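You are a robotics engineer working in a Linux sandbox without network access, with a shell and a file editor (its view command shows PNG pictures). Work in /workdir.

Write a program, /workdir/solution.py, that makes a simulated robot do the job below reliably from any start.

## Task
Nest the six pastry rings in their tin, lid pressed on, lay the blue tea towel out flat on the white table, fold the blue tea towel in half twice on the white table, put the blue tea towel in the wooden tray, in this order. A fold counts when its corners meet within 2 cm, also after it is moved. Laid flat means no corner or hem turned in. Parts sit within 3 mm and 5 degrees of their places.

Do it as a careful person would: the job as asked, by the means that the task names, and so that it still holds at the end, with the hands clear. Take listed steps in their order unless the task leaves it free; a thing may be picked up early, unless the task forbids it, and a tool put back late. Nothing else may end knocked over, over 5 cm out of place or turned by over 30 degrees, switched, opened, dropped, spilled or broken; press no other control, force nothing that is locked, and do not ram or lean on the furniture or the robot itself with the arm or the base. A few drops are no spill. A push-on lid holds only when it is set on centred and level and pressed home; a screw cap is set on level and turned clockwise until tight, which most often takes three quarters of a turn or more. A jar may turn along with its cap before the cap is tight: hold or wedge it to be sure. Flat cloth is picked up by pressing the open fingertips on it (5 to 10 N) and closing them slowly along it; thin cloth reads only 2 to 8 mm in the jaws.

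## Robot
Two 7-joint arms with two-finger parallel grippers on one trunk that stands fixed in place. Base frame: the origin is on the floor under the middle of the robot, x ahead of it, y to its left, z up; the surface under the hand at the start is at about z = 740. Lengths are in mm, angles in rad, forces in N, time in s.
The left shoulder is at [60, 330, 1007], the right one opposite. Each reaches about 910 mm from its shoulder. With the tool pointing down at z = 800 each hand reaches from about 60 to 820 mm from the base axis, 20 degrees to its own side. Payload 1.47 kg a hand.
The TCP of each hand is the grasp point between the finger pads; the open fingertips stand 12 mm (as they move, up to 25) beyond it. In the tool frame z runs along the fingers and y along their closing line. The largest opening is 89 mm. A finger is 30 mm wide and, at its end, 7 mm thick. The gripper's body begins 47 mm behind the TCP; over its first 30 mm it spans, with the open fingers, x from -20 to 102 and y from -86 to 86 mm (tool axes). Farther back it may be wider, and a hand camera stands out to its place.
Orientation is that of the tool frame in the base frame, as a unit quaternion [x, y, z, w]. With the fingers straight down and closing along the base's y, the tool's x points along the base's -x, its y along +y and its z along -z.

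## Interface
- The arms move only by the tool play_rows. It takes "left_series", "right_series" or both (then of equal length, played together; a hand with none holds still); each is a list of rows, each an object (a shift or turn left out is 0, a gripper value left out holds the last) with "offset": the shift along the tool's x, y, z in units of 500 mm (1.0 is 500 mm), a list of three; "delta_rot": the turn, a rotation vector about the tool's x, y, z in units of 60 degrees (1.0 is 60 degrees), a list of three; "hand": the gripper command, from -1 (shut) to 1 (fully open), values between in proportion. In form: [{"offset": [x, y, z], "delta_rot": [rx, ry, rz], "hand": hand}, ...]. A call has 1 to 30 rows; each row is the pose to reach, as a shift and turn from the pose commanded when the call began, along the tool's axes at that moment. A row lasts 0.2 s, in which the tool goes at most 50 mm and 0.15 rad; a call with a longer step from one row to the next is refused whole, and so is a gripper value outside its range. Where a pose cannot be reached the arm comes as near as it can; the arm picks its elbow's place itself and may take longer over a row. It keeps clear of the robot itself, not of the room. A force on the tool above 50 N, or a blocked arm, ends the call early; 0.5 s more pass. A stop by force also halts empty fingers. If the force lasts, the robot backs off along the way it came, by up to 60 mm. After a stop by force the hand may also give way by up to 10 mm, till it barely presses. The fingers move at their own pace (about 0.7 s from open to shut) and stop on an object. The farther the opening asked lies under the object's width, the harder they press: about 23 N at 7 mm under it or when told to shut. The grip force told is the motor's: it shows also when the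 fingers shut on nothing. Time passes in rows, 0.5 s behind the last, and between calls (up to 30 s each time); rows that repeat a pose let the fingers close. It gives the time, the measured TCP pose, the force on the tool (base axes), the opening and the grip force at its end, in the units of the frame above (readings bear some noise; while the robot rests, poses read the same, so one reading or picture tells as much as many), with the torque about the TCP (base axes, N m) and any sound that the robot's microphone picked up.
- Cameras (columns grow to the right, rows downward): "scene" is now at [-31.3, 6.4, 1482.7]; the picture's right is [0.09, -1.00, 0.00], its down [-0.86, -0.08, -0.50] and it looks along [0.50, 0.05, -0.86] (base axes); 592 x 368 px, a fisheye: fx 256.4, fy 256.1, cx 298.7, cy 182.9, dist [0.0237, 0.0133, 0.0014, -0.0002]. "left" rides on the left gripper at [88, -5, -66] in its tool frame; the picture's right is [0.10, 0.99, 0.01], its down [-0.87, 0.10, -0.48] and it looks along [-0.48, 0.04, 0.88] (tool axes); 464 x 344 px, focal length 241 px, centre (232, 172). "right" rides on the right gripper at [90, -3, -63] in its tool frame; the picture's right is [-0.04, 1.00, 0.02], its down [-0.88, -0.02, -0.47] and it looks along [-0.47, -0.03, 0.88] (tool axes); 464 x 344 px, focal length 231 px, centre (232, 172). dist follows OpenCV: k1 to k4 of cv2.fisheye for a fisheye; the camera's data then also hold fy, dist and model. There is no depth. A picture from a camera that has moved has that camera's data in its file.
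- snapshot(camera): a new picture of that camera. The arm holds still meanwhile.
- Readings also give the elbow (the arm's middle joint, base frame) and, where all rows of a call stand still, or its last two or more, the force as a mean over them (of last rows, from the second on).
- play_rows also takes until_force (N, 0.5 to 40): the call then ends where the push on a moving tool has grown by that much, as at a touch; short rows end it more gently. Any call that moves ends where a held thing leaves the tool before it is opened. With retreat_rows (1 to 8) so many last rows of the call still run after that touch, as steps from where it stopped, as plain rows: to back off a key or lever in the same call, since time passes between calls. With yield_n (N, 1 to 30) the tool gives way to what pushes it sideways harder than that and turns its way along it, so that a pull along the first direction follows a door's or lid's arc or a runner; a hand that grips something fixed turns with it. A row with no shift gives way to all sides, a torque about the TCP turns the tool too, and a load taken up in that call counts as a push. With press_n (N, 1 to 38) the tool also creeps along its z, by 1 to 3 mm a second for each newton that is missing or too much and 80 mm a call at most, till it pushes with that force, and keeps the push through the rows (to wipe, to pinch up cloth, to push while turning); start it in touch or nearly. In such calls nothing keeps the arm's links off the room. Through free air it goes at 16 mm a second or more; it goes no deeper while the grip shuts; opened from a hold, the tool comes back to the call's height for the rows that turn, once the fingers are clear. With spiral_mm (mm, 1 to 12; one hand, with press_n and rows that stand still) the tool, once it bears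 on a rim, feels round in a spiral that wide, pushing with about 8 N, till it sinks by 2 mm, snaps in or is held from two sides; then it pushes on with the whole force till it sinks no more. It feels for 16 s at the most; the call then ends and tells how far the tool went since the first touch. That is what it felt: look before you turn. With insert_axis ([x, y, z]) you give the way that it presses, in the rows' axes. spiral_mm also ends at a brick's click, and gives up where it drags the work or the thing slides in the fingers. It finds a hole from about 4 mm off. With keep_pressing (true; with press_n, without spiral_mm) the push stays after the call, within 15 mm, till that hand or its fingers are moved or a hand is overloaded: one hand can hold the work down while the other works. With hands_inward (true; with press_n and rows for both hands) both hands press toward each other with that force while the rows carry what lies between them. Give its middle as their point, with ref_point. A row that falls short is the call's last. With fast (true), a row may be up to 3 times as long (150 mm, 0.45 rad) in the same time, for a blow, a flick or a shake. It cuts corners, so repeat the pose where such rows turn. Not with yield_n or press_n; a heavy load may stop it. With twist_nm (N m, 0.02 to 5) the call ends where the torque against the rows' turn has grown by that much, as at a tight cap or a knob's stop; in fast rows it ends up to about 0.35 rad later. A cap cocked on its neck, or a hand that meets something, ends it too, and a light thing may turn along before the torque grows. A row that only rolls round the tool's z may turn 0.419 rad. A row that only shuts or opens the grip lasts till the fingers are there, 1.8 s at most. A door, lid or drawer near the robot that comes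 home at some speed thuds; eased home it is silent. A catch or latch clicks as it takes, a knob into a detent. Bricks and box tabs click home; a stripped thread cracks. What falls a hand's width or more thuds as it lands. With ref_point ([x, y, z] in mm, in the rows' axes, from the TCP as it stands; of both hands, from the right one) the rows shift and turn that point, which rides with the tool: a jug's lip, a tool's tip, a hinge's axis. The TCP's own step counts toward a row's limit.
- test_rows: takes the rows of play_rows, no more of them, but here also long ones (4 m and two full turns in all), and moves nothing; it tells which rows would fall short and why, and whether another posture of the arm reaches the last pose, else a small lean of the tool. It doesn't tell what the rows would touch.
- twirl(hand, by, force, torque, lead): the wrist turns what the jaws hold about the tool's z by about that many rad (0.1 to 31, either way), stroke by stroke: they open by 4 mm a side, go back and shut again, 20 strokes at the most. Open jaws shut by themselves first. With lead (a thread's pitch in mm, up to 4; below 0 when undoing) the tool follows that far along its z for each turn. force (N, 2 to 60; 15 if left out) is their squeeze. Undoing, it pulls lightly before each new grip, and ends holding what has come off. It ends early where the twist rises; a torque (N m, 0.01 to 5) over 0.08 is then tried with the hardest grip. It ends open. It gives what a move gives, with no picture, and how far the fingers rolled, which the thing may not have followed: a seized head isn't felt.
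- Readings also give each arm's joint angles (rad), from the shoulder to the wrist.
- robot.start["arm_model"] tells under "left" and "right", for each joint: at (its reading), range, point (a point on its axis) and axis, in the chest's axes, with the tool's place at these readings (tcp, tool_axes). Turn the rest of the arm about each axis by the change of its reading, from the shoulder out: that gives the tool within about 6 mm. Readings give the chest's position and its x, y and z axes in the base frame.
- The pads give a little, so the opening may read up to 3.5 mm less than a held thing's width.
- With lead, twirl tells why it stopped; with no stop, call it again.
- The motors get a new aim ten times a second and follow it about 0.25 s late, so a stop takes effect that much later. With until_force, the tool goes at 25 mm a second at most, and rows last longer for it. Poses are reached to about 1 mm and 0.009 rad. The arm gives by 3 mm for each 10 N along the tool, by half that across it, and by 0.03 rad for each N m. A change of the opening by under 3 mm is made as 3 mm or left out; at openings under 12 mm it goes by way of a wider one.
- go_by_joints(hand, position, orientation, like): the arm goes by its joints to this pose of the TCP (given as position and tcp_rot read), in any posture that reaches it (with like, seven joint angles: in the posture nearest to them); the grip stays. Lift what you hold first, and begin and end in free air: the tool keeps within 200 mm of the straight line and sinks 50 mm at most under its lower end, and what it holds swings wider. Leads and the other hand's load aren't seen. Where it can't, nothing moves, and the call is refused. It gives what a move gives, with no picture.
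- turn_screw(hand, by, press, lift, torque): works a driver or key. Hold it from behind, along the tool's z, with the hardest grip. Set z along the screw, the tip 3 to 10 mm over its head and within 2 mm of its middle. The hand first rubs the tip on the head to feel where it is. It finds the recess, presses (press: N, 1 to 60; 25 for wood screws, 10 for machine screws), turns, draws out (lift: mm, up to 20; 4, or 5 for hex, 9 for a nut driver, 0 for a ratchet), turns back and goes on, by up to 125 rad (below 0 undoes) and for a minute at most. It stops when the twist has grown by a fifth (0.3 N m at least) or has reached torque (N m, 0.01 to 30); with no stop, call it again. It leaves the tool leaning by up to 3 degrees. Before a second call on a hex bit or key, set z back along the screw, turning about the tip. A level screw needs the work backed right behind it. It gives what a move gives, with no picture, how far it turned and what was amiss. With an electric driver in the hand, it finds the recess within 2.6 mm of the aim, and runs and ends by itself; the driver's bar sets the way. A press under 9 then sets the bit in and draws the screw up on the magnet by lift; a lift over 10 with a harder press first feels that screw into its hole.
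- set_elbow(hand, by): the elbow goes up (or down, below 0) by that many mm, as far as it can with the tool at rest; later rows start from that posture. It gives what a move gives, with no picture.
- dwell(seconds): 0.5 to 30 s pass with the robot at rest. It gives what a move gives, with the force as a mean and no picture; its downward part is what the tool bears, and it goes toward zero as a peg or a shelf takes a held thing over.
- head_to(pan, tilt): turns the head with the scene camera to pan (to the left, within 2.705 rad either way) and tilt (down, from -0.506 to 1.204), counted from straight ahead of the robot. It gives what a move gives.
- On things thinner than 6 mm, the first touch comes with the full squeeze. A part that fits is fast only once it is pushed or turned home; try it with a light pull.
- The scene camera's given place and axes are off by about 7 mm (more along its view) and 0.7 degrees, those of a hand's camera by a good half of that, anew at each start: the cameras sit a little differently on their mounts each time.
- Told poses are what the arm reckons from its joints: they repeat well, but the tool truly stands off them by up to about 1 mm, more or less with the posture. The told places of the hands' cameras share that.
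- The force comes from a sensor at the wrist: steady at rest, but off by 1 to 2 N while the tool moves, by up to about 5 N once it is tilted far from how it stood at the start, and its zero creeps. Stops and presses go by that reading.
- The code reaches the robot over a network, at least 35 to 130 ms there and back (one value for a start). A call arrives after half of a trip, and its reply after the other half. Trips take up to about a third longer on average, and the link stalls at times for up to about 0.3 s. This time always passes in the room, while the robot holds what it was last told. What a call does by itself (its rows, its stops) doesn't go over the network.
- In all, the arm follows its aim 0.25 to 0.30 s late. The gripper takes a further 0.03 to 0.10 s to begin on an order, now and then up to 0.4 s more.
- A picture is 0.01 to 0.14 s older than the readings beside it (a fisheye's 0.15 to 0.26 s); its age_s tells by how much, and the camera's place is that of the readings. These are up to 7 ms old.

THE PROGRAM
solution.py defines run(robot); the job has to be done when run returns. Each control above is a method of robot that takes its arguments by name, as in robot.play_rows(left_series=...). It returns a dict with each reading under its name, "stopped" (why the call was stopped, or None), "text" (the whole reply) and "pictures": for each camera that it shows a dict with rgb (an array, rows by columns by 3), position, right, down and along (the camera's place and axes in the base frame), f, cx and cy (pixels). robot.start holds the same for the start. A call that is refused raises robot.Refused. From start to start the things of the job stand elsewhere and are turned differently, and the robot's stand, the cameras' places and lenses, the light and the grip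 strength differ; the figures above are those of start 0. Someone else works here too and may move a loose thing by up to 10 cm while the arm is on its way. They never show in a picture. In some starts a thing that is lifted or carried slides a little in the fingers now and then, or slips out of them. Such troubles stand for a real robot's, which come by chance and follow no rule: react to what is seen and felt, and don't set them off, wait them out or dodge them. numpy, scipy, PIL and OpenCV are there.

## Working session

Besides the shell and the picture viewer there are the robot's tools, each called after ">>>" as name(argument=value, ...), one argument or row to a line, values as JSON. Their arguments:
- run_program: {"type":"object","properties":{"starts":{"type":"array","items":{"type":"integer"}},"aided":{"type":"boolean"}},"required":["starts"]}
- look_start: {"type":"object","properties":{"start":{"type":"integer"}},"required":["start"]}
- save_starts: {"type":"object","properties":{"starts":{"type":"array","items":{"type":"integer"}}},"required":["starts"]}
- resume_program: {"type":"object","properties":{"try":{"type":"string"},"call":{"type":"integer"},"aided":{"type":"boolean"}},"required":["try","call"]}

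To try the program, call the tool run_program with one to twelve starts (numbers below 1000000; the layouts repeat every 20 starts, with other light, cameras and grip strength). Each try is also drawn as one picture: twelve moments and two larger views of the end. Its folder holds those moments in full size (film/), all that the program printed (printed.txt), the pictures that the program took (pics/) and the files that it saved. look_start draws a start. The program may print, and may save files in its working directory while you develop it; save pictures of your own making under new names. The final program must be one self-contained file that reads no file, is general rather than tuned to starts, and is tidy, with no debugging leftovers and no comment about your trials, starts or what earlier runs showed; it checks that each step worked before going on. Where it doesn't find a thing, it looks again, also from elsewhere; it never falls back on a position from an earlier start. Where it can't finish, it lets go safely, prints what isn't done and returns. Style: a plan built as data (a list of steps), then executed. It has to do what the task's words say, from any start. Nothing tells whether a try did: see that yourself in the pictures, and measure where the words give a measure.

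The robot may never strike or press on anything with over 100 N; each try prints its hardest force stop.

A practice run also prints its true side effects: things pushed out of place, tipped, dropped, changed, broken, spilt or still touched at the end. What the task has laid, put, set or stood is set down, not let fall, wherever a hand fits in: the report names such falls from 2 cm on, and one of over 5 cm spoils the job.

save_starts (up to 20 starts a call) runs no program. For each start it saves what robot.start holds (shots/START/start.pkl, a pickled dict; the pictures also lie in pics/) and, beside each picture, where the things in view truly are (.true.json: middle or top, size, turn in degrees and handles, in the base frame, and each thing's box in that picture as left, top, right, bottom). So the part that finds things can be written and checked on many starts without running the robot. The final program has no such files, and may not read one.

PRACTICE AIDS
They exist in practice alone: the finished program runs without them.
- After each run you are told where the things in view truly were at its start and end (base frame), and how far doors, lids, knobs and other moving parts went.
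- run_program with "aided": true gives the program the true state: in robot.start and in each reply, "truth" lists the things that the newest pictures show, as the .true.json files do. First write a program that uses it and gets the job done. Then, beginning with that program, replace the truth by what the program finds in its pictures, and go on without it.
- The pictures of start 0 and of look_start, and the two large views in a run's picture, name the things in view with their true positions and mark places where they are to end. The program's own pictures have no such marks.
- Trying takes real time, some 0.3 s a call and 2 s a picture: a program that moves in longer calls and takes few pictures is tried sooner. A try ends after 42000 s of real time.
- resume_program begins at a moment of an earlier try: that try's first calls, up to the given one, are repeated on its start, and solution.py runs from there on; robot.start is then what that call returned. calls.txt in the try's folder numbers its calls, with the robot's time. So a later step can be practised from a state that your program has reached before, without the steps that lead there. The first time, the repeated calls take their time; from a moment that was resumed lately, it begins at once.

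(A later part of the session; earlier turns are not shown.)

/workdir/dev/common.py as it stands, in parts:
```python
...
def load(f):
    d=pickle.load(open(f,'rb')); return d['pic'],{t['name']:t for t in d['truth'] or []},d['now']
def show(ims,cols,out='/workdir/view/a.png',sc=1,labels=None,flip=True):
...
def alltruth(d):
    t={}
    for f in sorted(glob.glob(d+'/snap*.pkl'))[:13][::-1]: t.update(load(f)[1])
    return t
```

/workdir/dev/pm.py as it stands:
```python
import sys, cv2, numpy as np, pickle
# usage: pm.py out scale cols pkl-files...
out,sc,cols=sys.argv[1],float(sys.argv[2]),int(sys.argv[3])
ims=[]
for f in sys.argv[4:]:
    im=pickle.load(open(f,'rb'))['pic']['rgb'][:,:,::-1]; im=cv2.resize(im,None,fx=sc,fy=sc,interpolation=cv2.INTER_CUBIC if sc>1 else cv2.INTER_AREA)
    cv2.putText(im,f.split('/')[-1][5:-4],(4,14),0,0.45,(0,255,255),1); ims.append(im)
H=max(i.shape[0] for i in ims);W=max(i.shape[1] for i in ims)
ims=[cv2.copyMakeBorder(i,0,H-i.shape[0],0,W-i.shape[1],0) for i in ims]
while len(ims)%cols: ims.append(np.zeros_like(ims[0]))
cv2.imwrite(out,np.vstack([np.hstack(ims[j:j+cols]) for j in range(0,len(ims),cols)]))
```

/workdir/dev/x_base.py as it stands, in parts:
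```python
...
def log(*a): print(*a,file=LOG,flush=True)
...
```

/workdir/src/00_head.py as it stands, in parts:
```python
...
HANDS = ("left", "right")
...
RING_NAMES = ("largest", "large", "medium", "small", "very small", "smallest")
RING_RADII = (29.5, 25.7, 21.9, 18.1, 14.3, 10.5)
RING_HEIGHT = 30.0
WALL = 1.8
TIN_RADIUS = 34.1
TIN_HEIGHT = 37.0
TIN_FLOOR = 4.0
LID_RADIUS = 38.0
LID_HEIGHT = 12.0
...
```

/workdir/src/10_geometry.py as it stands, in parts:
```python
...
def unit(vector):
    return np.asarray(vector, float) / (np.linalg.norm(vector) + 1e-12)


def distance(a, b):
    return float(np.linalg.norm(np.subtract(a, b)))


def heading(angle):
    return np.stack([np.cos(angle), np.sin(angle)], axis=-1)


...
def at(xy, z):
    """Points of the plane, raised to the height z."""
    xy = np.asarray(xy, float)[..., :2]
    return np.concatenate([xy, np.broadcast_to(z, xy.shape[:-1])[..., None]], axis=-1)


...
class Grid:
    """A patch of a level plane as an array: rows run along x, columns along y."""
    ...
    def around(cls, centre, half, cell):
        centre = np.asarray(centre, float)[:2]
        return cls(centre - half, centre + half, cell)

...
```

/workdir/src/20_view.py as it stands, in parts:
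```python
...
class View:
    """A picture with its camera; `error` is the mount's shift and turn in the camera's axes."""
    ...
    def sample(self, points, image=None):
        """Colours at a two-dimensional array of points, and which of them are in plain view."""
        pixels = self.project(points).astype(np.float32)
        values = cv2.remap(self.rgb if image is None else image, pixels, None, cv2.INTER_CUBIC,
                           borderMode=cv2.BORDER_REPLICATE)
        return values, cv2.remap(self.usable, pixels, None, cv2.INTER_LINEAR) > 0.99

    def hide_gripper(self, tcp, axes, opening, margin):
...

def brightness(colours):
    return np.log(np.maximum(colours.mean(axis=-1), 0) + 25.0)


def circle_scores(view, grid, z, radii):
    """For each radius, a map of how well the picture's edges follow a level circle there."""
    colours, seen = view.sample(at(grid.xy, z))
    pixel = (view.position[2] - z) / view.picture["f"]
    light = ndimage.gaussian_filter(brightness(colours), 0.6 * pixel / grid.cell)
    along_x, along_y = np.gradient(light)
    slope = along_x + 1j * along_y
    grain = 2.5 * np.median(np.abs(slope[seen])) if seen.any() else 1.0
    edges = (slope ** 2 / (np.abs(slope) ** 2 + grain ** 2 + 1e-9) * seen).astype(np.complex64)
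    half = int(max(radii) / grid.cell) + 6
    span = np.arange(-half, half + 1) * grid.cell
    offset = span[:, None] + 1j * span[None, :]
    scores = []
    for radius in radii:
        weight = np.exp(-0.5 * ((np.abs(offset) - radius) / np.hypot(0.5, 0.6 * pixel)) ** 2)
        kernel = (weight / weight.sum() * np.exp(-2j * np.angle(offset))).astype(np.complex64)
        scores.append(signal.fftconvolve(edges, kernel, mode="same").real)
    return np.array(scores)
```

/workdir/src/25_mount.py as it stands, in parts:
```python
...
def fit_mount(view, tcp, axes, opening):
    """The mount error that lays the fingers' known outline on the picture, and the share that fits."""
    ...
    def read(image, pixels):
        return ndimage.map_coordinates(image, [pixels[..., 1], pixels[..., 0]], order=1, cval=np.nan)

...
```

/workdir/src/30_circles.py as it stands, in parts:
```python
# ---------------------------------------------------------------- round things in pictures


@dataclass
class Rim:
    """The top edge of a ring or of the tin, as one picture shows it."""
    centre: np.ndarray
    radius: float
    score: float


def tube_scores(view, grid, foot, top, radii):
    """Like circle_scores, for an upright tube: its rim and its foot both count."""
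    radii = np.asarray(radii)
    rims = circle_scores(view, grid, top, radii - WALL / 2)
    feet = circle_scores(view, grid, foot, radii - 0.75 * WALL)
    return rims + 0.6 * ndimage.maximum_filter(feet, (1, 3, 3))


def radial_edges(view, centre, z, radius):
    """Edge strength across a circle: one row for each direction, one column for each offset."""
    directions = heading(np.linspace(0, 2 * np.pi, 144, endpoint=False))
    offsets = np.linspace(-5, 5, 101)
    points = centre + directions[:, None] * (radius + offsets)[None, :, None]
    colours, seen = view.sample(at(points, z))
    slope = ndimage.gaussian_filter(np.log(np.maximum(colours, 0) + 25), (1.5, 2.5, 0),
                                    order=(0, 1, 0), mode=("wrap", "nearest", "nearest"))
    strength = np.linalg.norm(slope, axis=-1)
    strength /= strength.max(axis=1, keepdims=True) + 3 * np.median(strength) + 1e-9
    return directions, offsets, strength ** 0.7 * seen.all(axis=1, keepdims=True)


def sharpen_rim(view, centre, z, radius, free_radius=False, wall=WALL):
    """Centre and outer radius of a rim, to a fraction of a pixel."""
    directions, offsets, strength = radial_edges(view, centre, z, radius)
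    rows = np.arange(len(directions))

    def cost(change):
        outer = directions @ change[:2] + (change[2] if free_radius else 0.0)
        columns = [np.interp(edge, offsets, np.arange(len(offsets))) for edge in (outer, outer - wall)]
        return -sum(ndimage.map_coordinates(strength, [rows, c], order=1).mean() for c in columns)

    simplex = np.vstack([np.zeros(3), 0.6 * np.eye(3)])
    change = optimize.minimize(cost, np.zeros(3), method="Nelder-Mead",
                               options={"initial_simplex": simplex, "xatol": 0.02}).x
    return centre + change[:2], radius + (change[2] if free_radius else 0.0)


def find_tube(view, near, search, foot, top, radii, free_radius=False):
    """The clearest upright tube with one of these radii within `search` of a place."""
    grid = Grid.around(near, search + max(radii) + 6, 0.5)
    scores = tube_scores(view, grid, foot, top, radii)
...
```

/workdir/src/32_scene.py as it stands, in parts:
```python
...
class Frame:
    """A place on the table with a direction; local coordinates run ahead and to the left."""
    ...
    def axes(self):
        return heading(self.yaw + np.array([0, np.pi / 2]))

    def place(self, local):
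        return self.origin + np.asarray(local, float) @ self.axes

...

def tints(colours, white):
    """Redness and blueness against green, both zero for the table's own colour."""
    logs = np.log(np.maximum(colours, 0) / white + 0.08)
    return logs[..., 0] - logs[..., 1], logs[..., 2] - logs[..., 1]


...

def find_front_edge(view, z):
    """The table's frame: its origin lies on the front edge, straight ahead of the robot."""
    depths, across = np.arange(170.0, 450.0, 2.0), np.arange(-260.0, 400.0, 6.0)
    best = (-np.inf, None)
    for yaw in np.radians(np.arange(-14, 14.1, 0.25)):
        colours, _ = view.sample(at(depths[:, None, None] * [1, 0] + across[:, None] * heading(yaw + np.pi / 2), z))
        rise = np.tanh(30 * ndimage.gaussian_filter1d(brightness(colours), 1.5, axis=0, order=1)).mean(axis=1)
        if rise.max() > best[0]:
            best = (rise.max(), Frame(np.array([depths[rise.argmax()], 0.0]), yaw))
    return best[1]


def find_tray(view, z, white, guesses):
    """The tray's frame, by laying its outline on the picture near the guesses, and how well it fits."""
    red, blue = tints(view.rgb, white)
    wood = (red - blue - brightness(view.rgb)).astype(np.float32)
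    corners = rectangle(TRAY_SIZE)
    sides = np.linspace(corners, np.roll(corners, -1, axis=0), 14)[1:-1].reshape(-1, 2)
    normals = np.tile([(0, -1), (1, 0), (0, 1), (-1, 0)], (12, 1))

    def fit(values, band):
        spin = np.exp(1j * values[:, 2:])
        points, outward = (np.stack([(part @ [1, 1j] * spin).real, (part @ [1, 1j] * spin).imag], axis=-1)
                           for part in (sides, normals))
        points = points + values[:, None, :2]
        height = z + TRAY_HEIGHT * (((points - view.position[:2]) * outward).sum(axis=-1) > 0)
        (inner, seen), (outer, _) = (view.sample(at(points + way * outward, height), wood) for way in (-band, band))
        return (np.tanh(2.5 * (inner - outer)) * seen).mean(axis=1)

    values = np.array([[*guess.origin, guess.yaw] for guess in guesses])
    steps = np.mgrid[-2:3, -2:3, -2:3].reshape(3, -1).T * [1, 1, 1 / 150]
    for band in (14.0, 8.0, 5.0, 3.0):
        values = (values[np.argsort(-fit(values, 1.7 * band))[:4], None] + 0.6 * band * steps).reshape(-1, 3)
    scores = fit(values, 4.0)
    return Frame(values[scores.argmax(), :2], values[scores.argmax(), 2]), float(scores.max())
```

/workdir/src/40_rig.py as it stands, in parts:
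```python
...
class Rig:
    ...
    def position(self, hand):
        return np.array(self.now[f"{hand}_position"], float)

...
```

```bash
cd /workdir && python3 dev/pm.py view/a.png 0.8 4 runs/003_start0/snap_0{14,16,17,18,19,20,52,53,55,56,59,60,61,62}*.pkl runs/003_start0/snap_06[6-7]*.pkl; cat dev/t_cal.py dev/t_cal2.py | head -70
```

```text
exec(open('/workdir/dev/common.py').read())
np.set_printoptions(precision=1,suppress=True,linewidth=200)
def mk(f,err=None):
    p,T,n=load(f); v=View(p,err); n['R']=Rotation.from_quat(n['left_tcp_rot']).as_matrix(); v.hide_gripper(np.array(n['left_position']),n['R'],n['left_gripper_width'],1); return v,T,n
for s in (0,11,17):
    for f in sorted(glob.glob(f'runs/003_start{s}/snap*cal.pkl'))[:2]:
        v,T,n=mk(f); err,ok=fit_mount(v,np.array(n['left_position']),n['R'],88.9); print(s,err*[1,1,1,1e3,1e3,1e3],ok)
    Z=T['ring tin']['foot_top_z'][0]
    for f in sorted(glob.glob(f'runs/003_start{s}/snap*left*.pkl')):
        tag=f.split('_')[-1][:-4]
        if tag not in ('hover','low','neartin','placed','cal'): continue
        v,T,n=mk(f,err); tcp=np.array(n['left_position']); R=n['R'][:2,:2]
        if tag in ('hover','low'):
            nm=min([k for k in T if 'pastry' in k],key=lambda k:distance(T[k]['centre'][:2],tcp[:2])); cc=np.array(T[nm]['centre'][:2])
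            r=find_tube(v,cc+[4,4],20,Z,Z+30,RING_RADII); r2=sharpen_rim(v,r.centre,Z+30,r.radius,True)
        else:
            nm='ring tin'; cc=np.array(T[nm]['centre'][:2]); r=find_tube(v,cc+[4,4],20,Z+4,Z+38,[35]); r2=sharpen_rim(v,r.centre,Z+38,r.radius,True)
        print('  ',tag,nm[:7],(r.centre-cc)@R,round(r.score,2),(r2[0]-cc)@R,round(r2[1]-r.radius,1),end='\n' if tag in('cal','placed') else ' |')
exec(open('/workdir/dev/common.py').read())
np.set_printoptions(precision=3,suppress=True,linewidth=200)
def mk(f,err=None):
    p,T,n=load(f); v=View(p,err); v.hide_gripper(np.array(n['left_position']),Rotation.from_quat(n['left_tcp_rot']).as_matrix(),n['left_gripper_width'],4); return v,T,n
ims=[]
for s in (0,11,17):
    obs=[]
    for f in sorted(glob.glob(f'runs/003_start{s}/snap*left*.pkl')):
        tag=f.split('_')[-1][:-4]
        if tag not in ('hover','low','survey','cal','placed'): continue
        v,T,n=mk(f)
        for nm,t in T.items():
            if 'pastry' not in nm or abs(t['foot_top_z'][0]-{0:740,11:741,17:733}[s])>1: continue
            r=RING_RADII[RING_NAMES.index(nm[:-12])]; Z=t['foot_top_z'][0]; c=np.array(t['centre'][:2])
            if not v.sample(at(c+heading(np.arange(8.))[None]*(r+8),Z+30))[1].all(): continue
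            if distance(c,v.position[:2])>1.0*(v.position[2]-Z): continue
            rim=find_tube(v,c,14,Z,Z+30,np.arange(r*0.88,r*1.1,0.6),True)
            if rim.score<0.7: continue
            obs.append((v,v.project(at(rim.centre+rim.radius*heading(np.arange(8)*np.pi/4),Z+30)),(nm,tuple(c)),r,Z+30,tag))
    keys=sorted({o[2] for o in obs})
    for name,free in (('rigid',[]),('f',[0]),('k1',[1]),('f,k1',[0,1]),('f,k1,c',[0,1,2,3]),('all',[0,1,2,3,4])):
        def res(x):
            L=np.zeros(5); L[free]=x[6:11][free]; out=[]
            for v,px,k,r,z,tag in obs:
                v.correct(x[:6]); f=v.picture['f']; q=(px-[232+L[2],172+L[3]])/f/(1+L[0]); r2=(q**2).sum(1,keepdims=True); q=q*(1+L[1]*r2+L[4]*r2**2)
                j=keys.index(k); out.append(np.linalg.norm(v.on_plane(q*f+[232,172],z)-k[1]-x[11+2*j:13+2*j],axis=1)-r)
            return np.concatenate([*out,x[11:],x[6:11]*1e-3])
        fit=optimize.least_squares(res,np.zeros(11+2*len(keys)),loss='soft_l1',f_scale=0.5,x_scale='jac')
        e=fit.fun[:8*len(obs)]
        print(s,len(obs),name,fit.x[:3],fit.x[3:6]*1000,fit.x[6:11],'rms %.2f p95 %.2f'%(e.std(),np.percentile(abs(e),95)))
```

View /workdir/view/a.png

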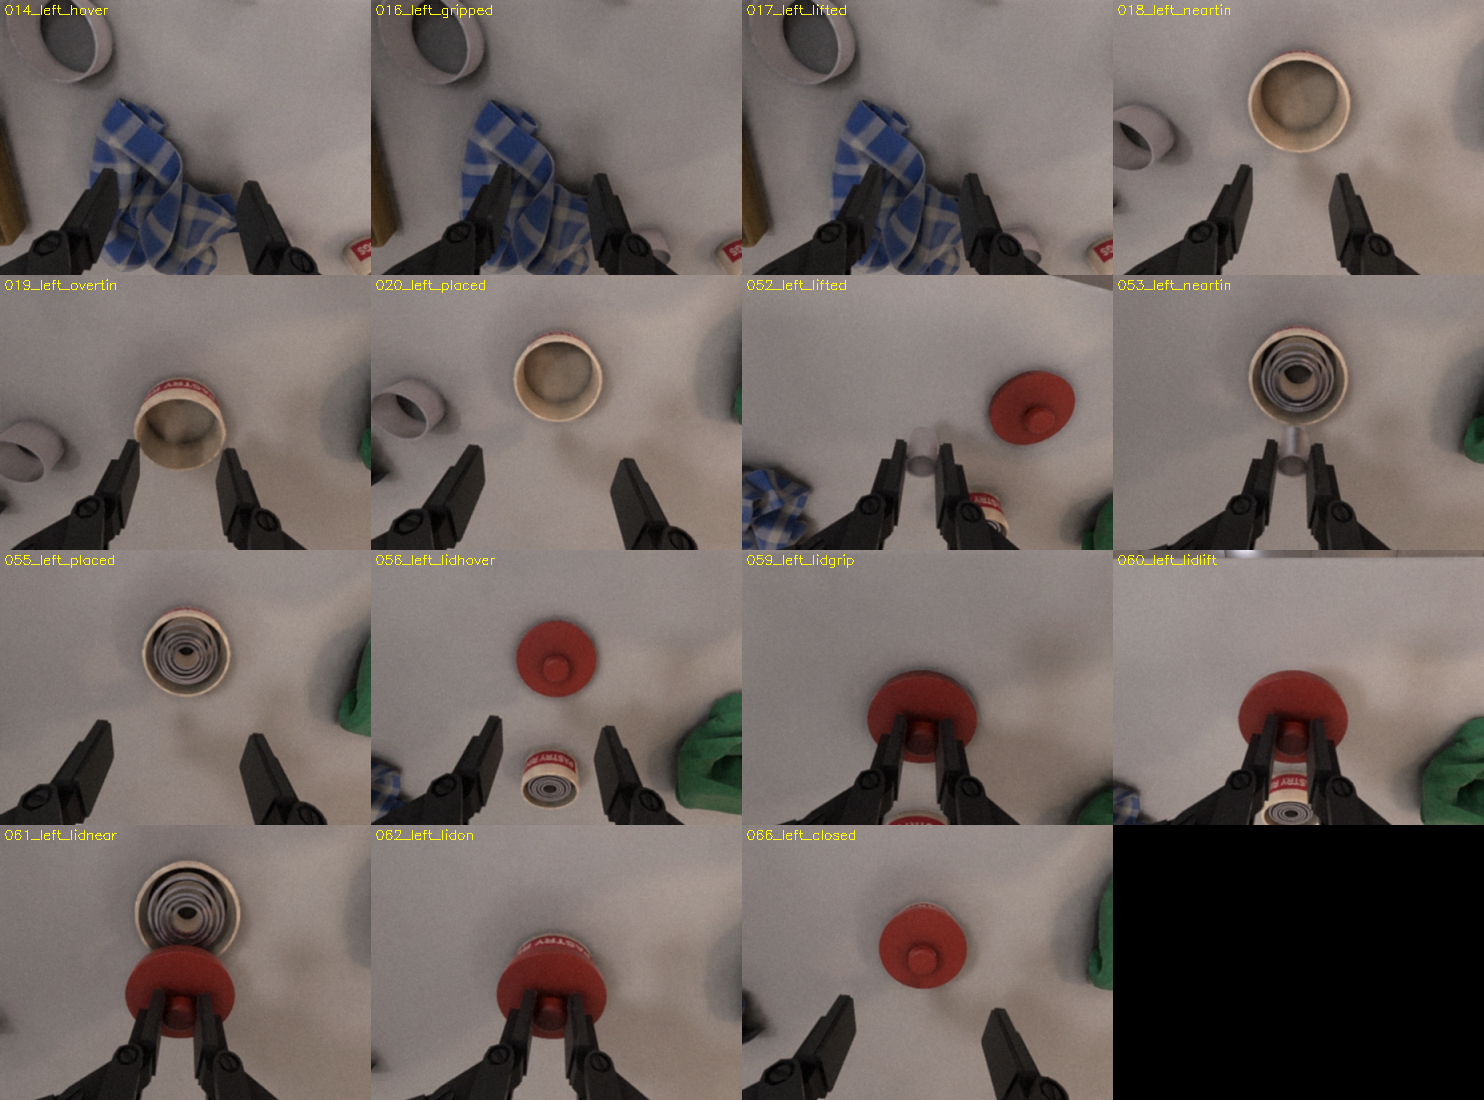

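```bash
cd /workdir && python3 - <<'E'
import re
v=open('src/20_view.py').read()
i=v.index('def brightness'); 
circle=v[v.index('def circle_scores'):]
v=v[:i]+'''def brightness(colours):
    return np.log(np.maximum(colours.mean(axis=-1), 0) + 25.0)


def tints(colours, white):
    """Redness and blueness against green, both zero for the table's own colour."""
    logs = np.log(np.maximum(colours, 0) / white + 0.08).astype(np.float32)
    return logs[..., 0] - logs[..., 1], logs[..., 2] - logs[..., 1]


def table_white(view):
    """The table's colour: that of the picture's bright, even parts."""
    light = ndimage.gaussian_filter(brightness(view.rgb), 1.5)
    even = (ndimage.maximum_filter(light, 15) - ndimage.minimum_filter(light, 15) < 0.1) & (view.usable > 0)
    even &= light > np.percentile(light, 40)
    return np.median(view.rgb[even if even.sum() > 200 else light >= np.percentile(light, 90)], axis=0)


def largest_patch(mask):
    labels, count = ndimage.label(mask)
    return labels == 1 + np.bincount(labels.ravel())[1:].argmax() if count else mask


'''
open('src/20_view.py','w').write(v)
s=open('src/32_scene.py').read()
s=s[:s.index('def tints')]+s[s.index('def find_front_edge'):]
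s=s.replace(s[s.index('def find_front_edge'):s.index('def find_tray')],'''def find_front_edge(views, z):
    """The table's frame: its origin lies on the front edge, straight ahead of the robot."""
    depths, across = np.arange(170.0, 450.0, 2.0), np.arange(-260.0, 400.0, 6.0)
    yaws = np.radians(np.arange(-14, 14.1, 0.25))
    rise = np.zeros((len(yaws), len(depths)))
    for row, yaw in zip(rise, yaws):
        points = at(depths[:, None, None] * [1, 0] + across[:, None] * heading(yaw + np.pi / 2), z)
        for colours, seen in (view.sample(points) for view in views):
            slope = ndimage.gaussian_filter1d(brightness(colours), 1.5, axis=0, order=1)
            row += (np.tanh(30 * slope) * seen).sum(axis=1)
    yaw, depth = np.unravel_index(rise.argmax(), rise.shape)
    return Frame(np.array([depths[depth], 0.0]), yaws[yaw])


''')
open('src/32_scene.py','w').write(s)
open('src/30_circles.py','w').write('''# ---------------------------------------------------------------- round things in pictures

DIRECTIONS = heading(np.linspace(0, 2 * np.pi, 144, endpoint=False))
OFFSETS = np.linspace(-8, 8, 161)


@dataclass(eq=False)
class Part:
    """A ring, the tin or the lid, as a picture shows it; the radius tells which."""
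    centre: np.ndarray
    radius: float
    score: float


'''+circle.rstrip()+'''


def tube_scores(view, grid, foot, top, radii):
    """Like circle_scores, for an upright tube: its rim and its foot both count."""
    radii = np.asarray(radii)
    rims = circle_scores(view, grid, top, radii - WALL / 2)
    feet = circle_scores(view, grid, foot, radii - 0.75 * WALL)
    return rims + 0.6 * ndimage.maximum_filter(feet, (1, 3, 3))


def radial_rise(view, image, centre, radius, z):
    """How an image rises outward across a circle, from -1 to 1, by direction and by offset."""
    points = centre + DIRECTIONS[:, None] * (radius + OFFSETS)[:, None]
    values, seen = view.sample(at(points, z), image)
    rise = ndimage.gaussian_filter(values, (1.5, 2.5), order=(0, 1), mode=("wrap", "nearest")) * seen
    near = np.abs(rise[:, np.abs(OFFSETS) < 5])
    return rise / (near.max(axis=1, keepdims=True) + 3 * np.median(near) + 1e-9)


def trace_circle(strength, centre, edges=(0.0,), reach=3.0):
    """The centre at which circles at these offsets gather the most strength, and their mean strength."""
    for span in (reach, reach / 8):
        shifts = Grid.around((0, 0), span, span / 10).xy.reshape(-1, 2)
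        shifts += 0 if span == reach else best
        offsets = (shifts @ DIRECTIONS.T)[:, None] + np.array(edges)[:, None]
        columns = np.rint(np.interp(offsets, OFFSETS, np.arange(len(OFFSETS)))).astype(int)
        scores = strength[np.arange(len(DIRECTIONS)), columns].mean(axis=(1, 2))
        best = shifts[scores.argmax()]
    return centre + best, float(scores.max())


def trace_ring(view, centre, radius, top, reach=1.5):
    rise = radial_rise(view, brightness(view.rgb), centre, radius, top)
    return trace_circle(np.abs(rise) ** 0.7, centre, (0.0, -WALL), reach)


def trace_hole(view, centre, radius, top, reach=3.0):
    """The inner edge of a rim, which is brighter than the hollow it surrounds."""
    return trace_circle(radial_rise(view, brightness(view.rgb), centre, radius - WALL, top), centre, reach=reach)


def find_lid(view, grid, z, red):
    """The red lid, lying at the height z, by its outline."""
    redness, seen = view.sample(at(grid.xy, z + LID_HEIGHT / 2), red)
    depth = ndimage.distance_transform_edt(np.pad((redness > 0.35) & seen, 1))[1:-1, 1:-1] * grid.cell
    centre, score = grid.place(np.unravel_index(depth.argmax(), depth.shape)), 0.0
    if depth.max() > 0.7 * LID_RADIUS:
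        far_side = DIRECTIONS @ (centre - view.position[:2]) + LID_RADIUS > 0
        for reach in (5.0, 2.0):
            rise = radial_rise(view, -red, centre, LID_RADIUS, z + LID_HEIGHT * far_side[:, None])
            centre, score = trace_circle(rise, centre, reach=reach)
    return Part(centre, LID_RADIUS, 2 * score)


def spot_parts(view, grid, z, white):
    """The rings, the tin and the lid that stand on this patch of the table."""
    red, blue = tints(cv2.GaussianBlur(view.rgb, (0, 0), 0.7), white)
    parts = [find_lid(view, grid, z, red)]
    for radii, top in ((RING_RADII, z + RING_HEIGHT), ((TIN_RADIUS,), z + TIN_HEIGHT)):
        scores = tube_scores(view, grid, top - RING_HEIGHT - 3 * (len(radii) == 1), top, radii)
        best = scores.max(axis=0)
        for index in np.argwhere((best > 0.5) & (best == ndimage.maximum_filter(best, int(31 / grid.cell)))):
            centre, radius = grid.place(index), radii[scores[:, index[0], index[1]].argmax()]
            rim = at(centre + (radius - WALL / 2) * DIRECTIONS[None], top)
            redness, blueness = (view.sample(rim, tint)[0].mean() for tint in (red, blue))
            p = Part((trace_hole if radius == TIN_RADIUS else trace_ring)(view, centre, radius, top)[0], radius, float(best[tuple(index)]))
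            p.tint = (redness, blueness)
            parts.append(p)
    return parts


''')
E
cat > dev/t5.py <<'E'
exec(open('/workdir/dev/common.py').read())
np.set_printoptions(precision=1,suppress=True,linewidth=200)
RAD={**{k+' pastry ring':r for k,r in zip(RING_NAMES,RING_RADII)},'ring tin':TIN_RADIUS,'tin lid':LID_RADIUS}
def mk(f,err=None):
    p,T,n=load(f); h='left' if 'left' in f else 'right'; v=View(p,err); n['R']=Rotation.from_quat(n[h+'_tcp_rot']).as_matrix(); n['tcp']=np.array(n[h+'_position']); v.hide_gripper(n['tcp'],n['R'],n[h+'_gripper_width'],1.5); return v,T,n
rows=[]
for d in sorted(glob.glob('runs/027_start*')):
    t=alltruth(d); T=t['white table']; Z=T['top'][2]; a=np.radians(T['yaw']+90); f0=(np.array(T['top'][:2])@heading(a)-337.5)/np.cos(a); V=[]; W={}
    for h in HANDS:
        fs=sorted(glob.glob(d+f'/snap*{h}_survey.pkl')); v,_,n=mk(fs[0]); err,q=fit_mount(v,n['tcp'],n['R'],88.9)
        vs=[mk(f,err)[0] for f in fs]; ws=np.array([table_white(v) for v in vs]); w=np.median(ws,axis=0); V+=vs
        print(h,w,np.round(np.array(tints(ws,w)),2).round(2).tolist().__repr__()[:0],np.abs(np.array(tints(ws,w))).max().round(3),ws.mean(1),end=' ')
        for v in vs:
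            for p in spot_parts(v,Grid.around(v.position[:2]+unit(v.axes[2,:2])*110,230,1.0),Z,w):
                if p.score==0: continue
                nm=min([k for k in RAD if k in t],key=lambda k:distance(t[k]['centre'][:2],p.centre)); e=distance(t[nm]['centre'][:2],p.centre)
                rows.append((RAD[nm] if e<12 else 0,p.radius,p.score,*getattr(p,'tint',(0,0)),e))
    F=find_front_edge(V,Z); print('front %.1f %.1f'%(F.origin[0]-f0,np.degrees(F.yaw-a)))
R=np.array(rows); np.save('/tmp/rows.npy',R); np.set_printoptions(precision=2)
for tn,tm in (('ring',(R[:,0]>0)&(R[:,0]<30)),('tin',R[:,0]==TIN_RADIUS),('lid',R[:,0]==38),('none',R[:,0]==0)):
    for dn,dm in (('ring',R[:,1]<30),('tin',R[:,1]==TIN_RADIUS),('lid',R[:,1]==38)):
        m=tm&dm&(R[:,2]>0.6)
        if m.any(): print(tn,'as',dn,m.sum(),*[np.percentile(R[m,k],[0,5,50,95,100]) for k in (2,3,4,5)])
E
time python3 dev/t5.py
```

```text
left [149.5 133.5 114.5]  0.034 [131.  140.  139.3 129.3 132.7 128.3] right [147.  132.5 116.5]  0.026 [113.2 126.7 124.3 147.  139.3 137.3] front -8.4 -0.3
left [161.  144.5 123. ]  0.012 [142.  143.  155.  142.  153.  127.7] right [145.5 138.  134.5]  0.018 [144.7 142.3 162.  135.3 136.  132.7] front -9.3 -0.3
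left [182.5 142.5 129.5]  0.016 [150.7 160.  159.7 141.  151.7 150.7] right [184.  156.5 141. ]  0.032 [143.3 161.3 161.7 155.7 164.  165.3] front -8.3 0.0
left [167.  137.  122.5]  0.032 [141.  148.7 154.  130.3 143.3 136. ] right [180.  143.  117.5]  0.027 [132.7 152.7 146.7 135.7 160.  147. ] front -7.3 0.0
left [212.5 172.  163.5]  0.023 [173.7 190.7 184.  181.3 193.7 176.3] right [160.5 136.  136. ]  0.042 [114.  137.3 139.7 157.  148.  169. ] front -10.5 0.0
left [218. 180. 142.]  0.041 [178.  178.  188.7 168.3 188.  180. ] right [168.  135.5 128. ]  0.07 [137.  126.  104.7 156.  160.7 150.7] front -9.0 -0.8
left [147.  117.5  98.5]  0.028 [109.7 125.7 130.3 118.7 121.3 120. ] right [128.  102.5  92. ]  0.026 [106.  121.3 106.3 106.  107.7 122. ] front -5.3 0.2
left [145.5 136.5 109. ]  0.026 [130.7 130.  124.3 123.7 133.  135.3] right [109.   97.   80.5]  0.041 [ 90.   91.7  96.7  94.3 111.3 107.7] front -4.1 0.3
left [164.  146.  124.5]  0.021 [124.7 140.  154.  147.7 155.  142. ] right [116.5 105.5 106.5]  0.029 [110.  109.   97.  105.7 115.3 120. ] front -8.5 0.2
left [171.  152.  128.5]  0.018 [144.3 157.3 144.3 163.3 155.7 137.3] right [129.5 122.  106. ]  0.023 [115.3 120.3 118.  121.7 137.  114.7] front -5.5 0.2
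ring as ring 248 [0.61 0.72 1.08 1.29 1.42] [-0.14 -0.07 -0.02  0.03  0.06] [-0.1  -0.04  0.03  0.09  0.15] [0.03 0.41 1.43 4.2  6.7 ]
ring as tin 24 [0.61 0.62 0.69 0.87 1.01] [-0.03 -0.03 -0.01  0.03  0.06] [-0.06 -0.04  0.    0.03  0.06] [ 1.54  1.93  7.17 11.39 11.65]
tin as ring 30 [0.6  0.64 0.86 1.32 1.36] [-0.01 -0.01  0.03  0.09  0.13] [-0.2  -0.19 -0.1  -0.08 -0.06] [ 0.18  0.48  3.54 11.15 11.45]
tin as tin 41 [0.65 0.75 1.07 1.43 1.46] [-0.01 -0.01  0.01  0.06  0.08] [-0.15 -0.14 -0.08 -0.04 -0.03] [0.27 0.27 0.95 1.91 2.02]
lid as ring 33 [0.6  0.63 0.77 0.99 1.1 ] [0.5  0.56 0.78 0.94 0.95] [-0.45 -0.39  0.12  0.32  0.33] [0.5  0.96 3.15 5.28 7.09]
lid as tin 8 [0.63 0.66 0.85 1.15 1.17] [0.29 0.32 0.43 0.5  0.5 ] [-0.22 -0.22 -0.04  0.06  0.06] [ 5.08  5.39  6.68 10.65 11.54]
lid as lid 39 [0.62 0.64 0.75 1.   1.19] [0. 0. 0. 0. 0.] [0. 0. 0. 0. 0.] [0.03 0.21 1.44 6.49 8.65]
none as ring 217 [0.6  0.6  0.65 0.78 0.97] [-0.48 -0.25 -0.12  0.07  0.84] [-0.46 -0.12  0.19  0.31  0.44] [ 13.45  19.17 121.08 218.8  281.73]
none as tin 55 [0.6  0.62 0.81 1.02 1.1 ] [-0.13 -0.06  0.42  0.55  0.62] [-0.24 -0.11  0.02  0.16  0.21] [ 12.22  13.15  19.51  62.45 137.16]
real	0m52.378s
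user	0m52.479s
sys	0m1.746s
```

```bash
cd /workdir && python3 - <<'E'
s=open('src/30_circles.py').read()
s=s[:s.index('def spot_parts')]+'''def find_tubes(view, grid, foot, top, radii):
    scores = tube_scores(view, grid, foot, top, radii)
    best, sizes = scores.max(axis=0), scores.argmax(axis=0)
    peaks = (best > 0.5) & (best == ndimage.maximum_filter(best, int(31 / grid.cell)))
    return [Part(centre, radii[size], float(score))
            for centre, size, score in zip(grid.xy[peaks], sizes[peaks], best[peaks])]


def distinct(parts):
    """Of sightings that overlap, the clearest."""
    kept = []
    for part in sorted(parts, key=lambda part: -part.score):
        if all(distance(part.centre, other.centre) > 0.8 * (part.radius + other.radius) for other in kept):
            kept.append(part)
    return kept


def spot_parts(view, grid, z, white):
    """The steel rings, the cream tin and the red lid that stand on this patch of the table."""
    red, blue = tints(cv2.GaussianBlur(view.rgb, (0, 0), 0.7), white)

    def tint(part, top):
        band = at(part.centre + (part.radius - np.arange(0.5, 6))[:, None, None] * DIRECTIONS, top)
        return [view.sample(band, image)[0].mean() for image in (red, blue)]

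    rings = find_tubes(view, grid, z, z + RING_HEIGHT, RING_RADII)
    tins = find_tubes(view, grid, z + TIN_FLOOR, z + TIN_HEIGHT, [TIN_RADIUS])
    for ring in rings:
        ring.tint = tint(ring, z + RING_HEIGHT)
        ring.centre = trace_ring(view, ring.centre, ring.radius, z + RING_HEIGHT)[0]
    for tin in tins:
        tin.tint = tint(tin, z + TIN_HEIGHT)
        tin.centre = trace_hole(view, tin.centre, TIN_RADIUS, z + TIN_HEIGHT)[0]
    return rings + tins + [find_lid(view, grid, z, red)]


'''
open('src/30_circles.py','w').write(s)
E
sed -i "s/^        print(h,w.*$//; s/; print('front.*$//" dev/t5.py; sed -i 's/for k in (2,3,4,5)\])/for k in (2,3,4)],np.percentile(R[m,3]-R[m,4],[0,5,50,95,100]))/' dev/t5.py
cat > dev/t6.py <<'E'
exec(open('/workdir/dev/t5.py').read().split('rows=[]')[0])
for s in (0,11,17):
    v,T,n=mk(sorted(glob.glob(f'runs/003_start{s}/snap*left_survey.pkl'))[0]); err,ok=fit_mount(v,n['tcp'],n['R'],88.9); Z={0:740,11:741,17:733}[s]; w=table_white(v)
    for f in sorted(glob.glob(f'runs/003_start{s}/snap*left*.pkl')):
        tag=f.split('_')[-1][:-4]
        if tag not in ('neartin','placed','lidhover','lidlow','lidlift','lidnear','closed'): continue
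        v,T,n=mk(f,err); R=n['R'][:2,:2]; c=np.array(T['ring tin' if 'ring tin' in T else 'tin lid']['centre'][:2])
        if tag in('neartin','placed','lidnear'):
            P=[p for p in spot_parts(v,Grid.around(c,60,0.5),Z,w) if p.radius==TIN_RADIUS]; p=max(P,key=lambda p:p.score)
            print(s,tag,len(P),(p.centre-c)@R,round(p.score,2),round(p.tint[0]-p.tint[1],2),end=' | ')
            for nm,r in zip(RING_NAMES,RING_RADII):
                t=T.get(nm+' pastry ring'); inside=t and distance(t['centre'][:2],c)<15
                G=Grid.around(p.centre,45,0.5); S=circle_scores(v,G,Z+34,[r-WALL/2])[0]*(np.linalg.norm(G.xy-p.centre,axis=-1)<min(TIN_RADIUS-WALL-r,7)); q=G.place(np.unravel_index(S.argmax(),S.shape))
                q1,s1=trace_ring(v,q,r,Z+34); q2,s2=trace_hole(v,p.centre,r,Z+34,5)
                if inside: print('%.2f %.2f'%(S.max(),s1),(q1-t['centre'][:2])@R,'%.2f'%s2,(q2-t['centre'][:2])@R,end=';')
                else: print('(%.2f %.2f %.2f)'%(S.max(),s1,s2),end='')
            print()
        else:
            t=T['tin lid']; p=find_lid(v,Grid.around(t['centre'],70,1),t['foot_top_z'][0],tints(cv2.GaussianBlur(v.rgb,(0,0),.7),w)[0]); print(s,tag,(p.centre-t['centre'][:2])@R,round(p.score,2))
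E
python3 dev/t5.py & python3 dev/t6.py > /tmp/t6.txt; wait; cat /tmp/t6.txt | sed 's/  */ /g'
```

```text
ring as ring 248 [0.61 0.72 1.08 1.29 1.42] [-0.08 -0.05 -0.01  0.03  0.09] [-0.09 -0.05  0.01  0.07  0.11] [-0.15 -0.11 -0.02  0.07  0.14]
ring as tin 24 [0.61 0.62 0.69 0.87 1.01] [-0.03 -0.03 -0.    0.03  0.05] [-0.06 -0.04  0.    0.03  0.05] [-0.07 -0.06 -0.    0.06  0.11]
tin as ring 30 [0.6  0.64 0.86 1.32 1.36] [-0.01  0.    0.02  0.09  0.1 ] [-0.21 -0.19 -0.11 -0.08 -0.07] [0.06 0.08 0.16 0.23 0.25]
tin as tin 41 [0.65 0.75 1.07 1.43 1.46] [-0.   -0.    0.02  0.09  0.1 ] [-0.19 -0.18 -0.11 -0.07 -0.06] [0.05 0.07 0.16 0.22 0.23]
lid as ring 33 [0.6  0.63 0.77 0.99 1.1 ] [0.53 0.56 0.78 0.97 0.98] [-0.46 -0.42  0.11  0.33  0.35] [0.48 0.5  0.68 1.13 1.21]
lid as tin 8 [0.63 0.66 0.85 1.15 1.17] [0.48 0.51 0.64 0.76 0.77] [-0.38 -0.36 -0.09  0.13  0.13] [0.5  0.55 0.66 1.03 1.05]
lid as lid 39 [0.62 0.64 0.75 1.   1.19] [0. 0. 0. 0. 0.] [0. 0. 0. 0. 0.] [0. 0. 0. 0. 0.]
none as ring 217 [0.6  0.6  0.65 0.78 0.97] [-0.53 -0.34 -0.17  0.07  0.89] [-0.47 -0.13  0.23  0.38  0.52] [-0.78 -0.66 -0.4   0.19  0.81]
none as tin 55 [0.6  0.62 0.81 1.02 1.1 ] [-0.16 -0.05  0.59  0.76  0.85] [-0.4  -0.15  0.03  0.24  0.29] [-0.4  -0.12  0.52  0.79  1.02]
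0 neartin 1 [-0.2 -0.2] 1.07 0.24 | (0.31 0.32 0.31)(0.42 0.37 0.08)(0.25 0.28 0.08)(0.17 0.35 0.09)(0.14 0.37 0.01)(0.13 0.36 0.05)
0 placed 1 [-0.3 0.1] 1.11 0.26 | (0.34 0.33 0.32)(0.39 0.35 0.08)(0.23 0.30 0.11)(0.15 0.32 0.08)(0.12 0.33 0.03)(0.12 0.34 0.09)
0 neartin 1 [-0.3 -0.2] 0.82 0.24 | (0.26 0.31 0.30)(0.37 0.33 0.09)(0.21 0.25 0.11)(0.20 0.39 0.09)(0.16 0.37 -0.00)(0.12 0.35 0.07)
0 placed 1 [-0.1 -0.2] 1.02 0.19 | (0.54 0.39 0.13)0.78 0.44 [ 0.4 -0.3] 0.13 [ 0.5 -0.3];(0.35 0.31 0.36)(0.31 0.36 0.18)(0.26 0.32 0.15)(0.23 0.39 0.11)
0 neartin 1 [0.2 0.2] 0.85 0.17 | (0.57 0.41 0.13)0.76 0.48 [0.9 0.7] 0.09 [-1.6 -3.7];(0.40 0.30 0.37)(0.33 0.35 0.15)(0.25 0.31 0.17)(0.21 0.34 0.11)
0 placed 1 [ 0.4 -0.1] 1.12 0.19 | (0.63 0.42 0.17)0.73 0.45 [0.9 0.3] 0.23 [ 0.9 -0. ];0.58 0.35 [-1. -2.] 0.27 [ 0.6 -0.6];(0.40 0.34 0.32)(0.45 0.38 0.27)(0.24 0.33 0.14)
0 neartin 1 [-0.4 0.1] 0.94 0.17 | (0.51 0.39 0.17)0.72 0.44 [ 0.6 -0.1] 0.24 [0.6 0.1];0.60 0.37 [-0.4 0. ] 0.15 [ 3.1 -4.6];(0.37 0.31 0.30)(0.48 0.36 0.32)(0.25 0.31 0.12)
0 placed 1 [-0.4 0.7] 1.13 0.18 | (0.55 0.40 0.17)0.69 0.44 [0.5 0. ] 0.20 [0.4 0.2];0.64 0.35 [-2.5 1.2] 0.30 [0. 0.4];0.67 0.41 [ 0.3 -0. ] 0.22 [-0.1 0.1];(0.47 0.38 0.30)(0.43 0.39 0.46)
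0 neartin 1 [-0.2 0.5] 0.97 0.18 | (0.47 0.39 0.18)0.67 0.43 [ 0.8 -0.2] 0.22 [ 0.7 -0. ];0.63 0.34 [-1.1 2.1] 0.31 [0.2 0.4];0.68 0.42 [ 0.5 -0.2] 0.13 [ 1.2 -3.7];(0.41 0.39 0.29)(0.42 0.37 0.25)
0 placed 1 [-0.4 0.5] 1.13 0.2 | (0.50 0.37 0.17)0.68 0.46 [0.3 0.7] 0.24 [0.3 0.8];0.60 0.36 [5.5 0.8] 0.29 [-0.1 0.3];0.67 0.44 [ 0.4 -0.2] 0.31 [ 0.5 -0.2];0.67 0.41 [-2.2 0.4] 0.21 [-0.1 0.1];(0.42 0.38 0.30)
0 neartin 1 [-0.5 0.3] 1.03 0.18 | (0.43 0.36 0.20)0.66 0.42 [ 4.9 -0.2] 0.25 [0.3 0.5];0.64 0.38 [0.2 0. ] 0.30 [-0. 0.];0.66 0.43 [ 0.5 -0.4] 0.29 [ 0.6 -0.6];0.66 0.42 [ 0.2 -0.2] 0.13 [-3.6 -2.9];(0.43 0.38 0.30)
0 placed 1 [-0.2 0.4] 1.11 0.19 | (0.47 0.38 0.18)0.67 0.45 [0.6 0.6] 0.24 [0.5 0.7];0.59 0.37 [-4. 1.] 0.27 [0.2 0. ];0.67 0.43 [0.6 0.6] 0.29 [0.7 0.5];0.68 0.43 [ 0.4 -0.2] 0.30 [ 0.7 -0.1];0.61 0.39 [0.3 0.2] 0.23 [-0. 0.3];
0 lidhover [-1.1 0.2] 0.8
0 lidlow [-1.7 0.4] 0.77
0 lidlift [24. 0.9] 0.0
0 lidnear 1 [-0.8 0.4] 0.91 0.38 | (0.38 0.41 0.23)0.60 0.42 [ 4.2 -0.4] 0.29 [-0. 0.5];0.59 0.36 [ 3.4 -0.3] 0.28 [-0.3 0.2];0.58 0.39 [0.1 0.5] 0.26 [-0. 0.4];0.60 0.44 [ 0.1 -0.2] 0.31 [ 0.1 -0.3];0.63 0.45 [-0.1 0.3] 0.11 [1.7 3.4];
0 closed [2.5 2. ] 0.77
11 neartin 1 [-0.3 0.3] 0.62 0.12 | (0.23 0.26 0.61)(0.30 0.33 0.10)(0.26 0.26 0.09)(0.17 0.35 0.09)(0.17 0.35 0.08)(0.13 0.36 0.13)
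11 placed 1 [-0.3 0.5] 0.89 0.1 | 0.77 0.52 [-0.2 0.2] 0.25 [-0.4 -0. ];(0.38 0.29 0.44)(0.27 0.33 0.18)(0.29 0.28 0.23)(0.26 0.33 0.16)(0.23 0.34 0.15)
11 neartin 1 [-0.5 0.4] 0.86 0.09 | 0.76 0.52 [-0.3 0.2] 0.26 [-0.5 -0.1];(0.37 0.28 0.64)(0.28 0.29 0.20)(0.31 0.26 0.16)(0.26 0.32 0.11)(0.23 0.33 0.18)
11 placed 1 [-0.1 0.6] 0.91 0.1 | 0.78 0.52 [0.1 0.3] 0.26 [0. 0.];(0.38 0.29 0.64)(0.27 0.32 0.22)(0.29 0.30 0.24)(0.25 0.33 0.13)(0.23 0.33 0.16)
11 neartin 1 [0.1 0.3] 0.75 0.09 | 0.62 0.44 [0.1 0.4] 0.22 [-1.6 -2.9];(0.36 0.28 0.21)(0.46 0.34 0.65)(0.29 0.28 0.14)(0.23 0.32 0.11)(0.20 0.33 0.15)
11 placed 1 [0.1 0.3] 0.92 0.1 | 0.67 0.43 [0.2 0.3] 0.27 [0.3 0.1];(0.59 0.38 0.20)0.70 0.53 [0.1 0. ] 0.28 [0. 0.3];(0.34 0.27 0.26)(0.50 0.35 0.68)(0.28 0.29 0.18)
11 neartin 1 [-0. 0.5] 0.76 0.09 | 0.68 0.44 [0.1 0.5] 0.29 [0.2 0.3];(0.55 0.38 0.21)0.67 0.54 [0.1 0.2] 0.17 [0. 0.9];(0.32 0.32 0.22)(0.48 0.31 0.83)(0.27 0.27 0.22)
11 placed 1 [0.5 0.2] 0.99 0.11 | 0.67 0.43 [0.5 0.2] 0.28 [0.5 0.1];(0.59 0.37 0.26)0.73 0.52 [ 0.7 -0. ] 0.47 [0.7 0. ];0.71 0.49 [0.1 0.4] 0.31 [-0.1 0.6];(0.43 0.36 0.34)(0.46 0.37 0.72)Traceback (most recent call last):
  File "/workdir/dev/t6.py", line 9, in <module>
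    P=[p for p in spot_parts(v,Grid.around(c,60,0.5),Z,w) if p.radius==TIN_RADIUS]; p=max(P,key=lambda p:p.score)
                                                                                      ~~~^^^^^^^^^^^^^^^^^^^^^^^^
ValueError: max() iterable argument is empty
```

```bash
cd /workdir && cat > dev/t7.py <<'E'
exec(open('/workdir/dev/t5.py').read().split('rows=[]')[0])
ims=[];L=[]
for s in (0,11,17):
    v,T,n=mk(sorted(glob.glob(f'runs/003_start{s}/snap*left_survey.pkl'))[0]); err,ok=fit_mount(v,n['tcp'],n['R'],88.9); Z={0:740,11:741,17:733}[s]; w=table_white(v)
    fs=[f for f in sorted(glob.glob(f'runs/003_start{s}/snap*left*.pkl')) if 'neartin' in f or 'placed' in f]
    for f in [fs[2],fs[4],fs[6],fs[-2],fs[-1]]:
        v,T,n=mk(f,err); c=np.array(T['ring tin']['centre'][:2]); ims.append(v.sample(at(Grid.around(c,45,0.3).xy,Z+34))[0]/w*170); L.append(f[14:])
show(ims,5,labels=L)
E
python3 dev/t7.py
```

```text
(no output)
```

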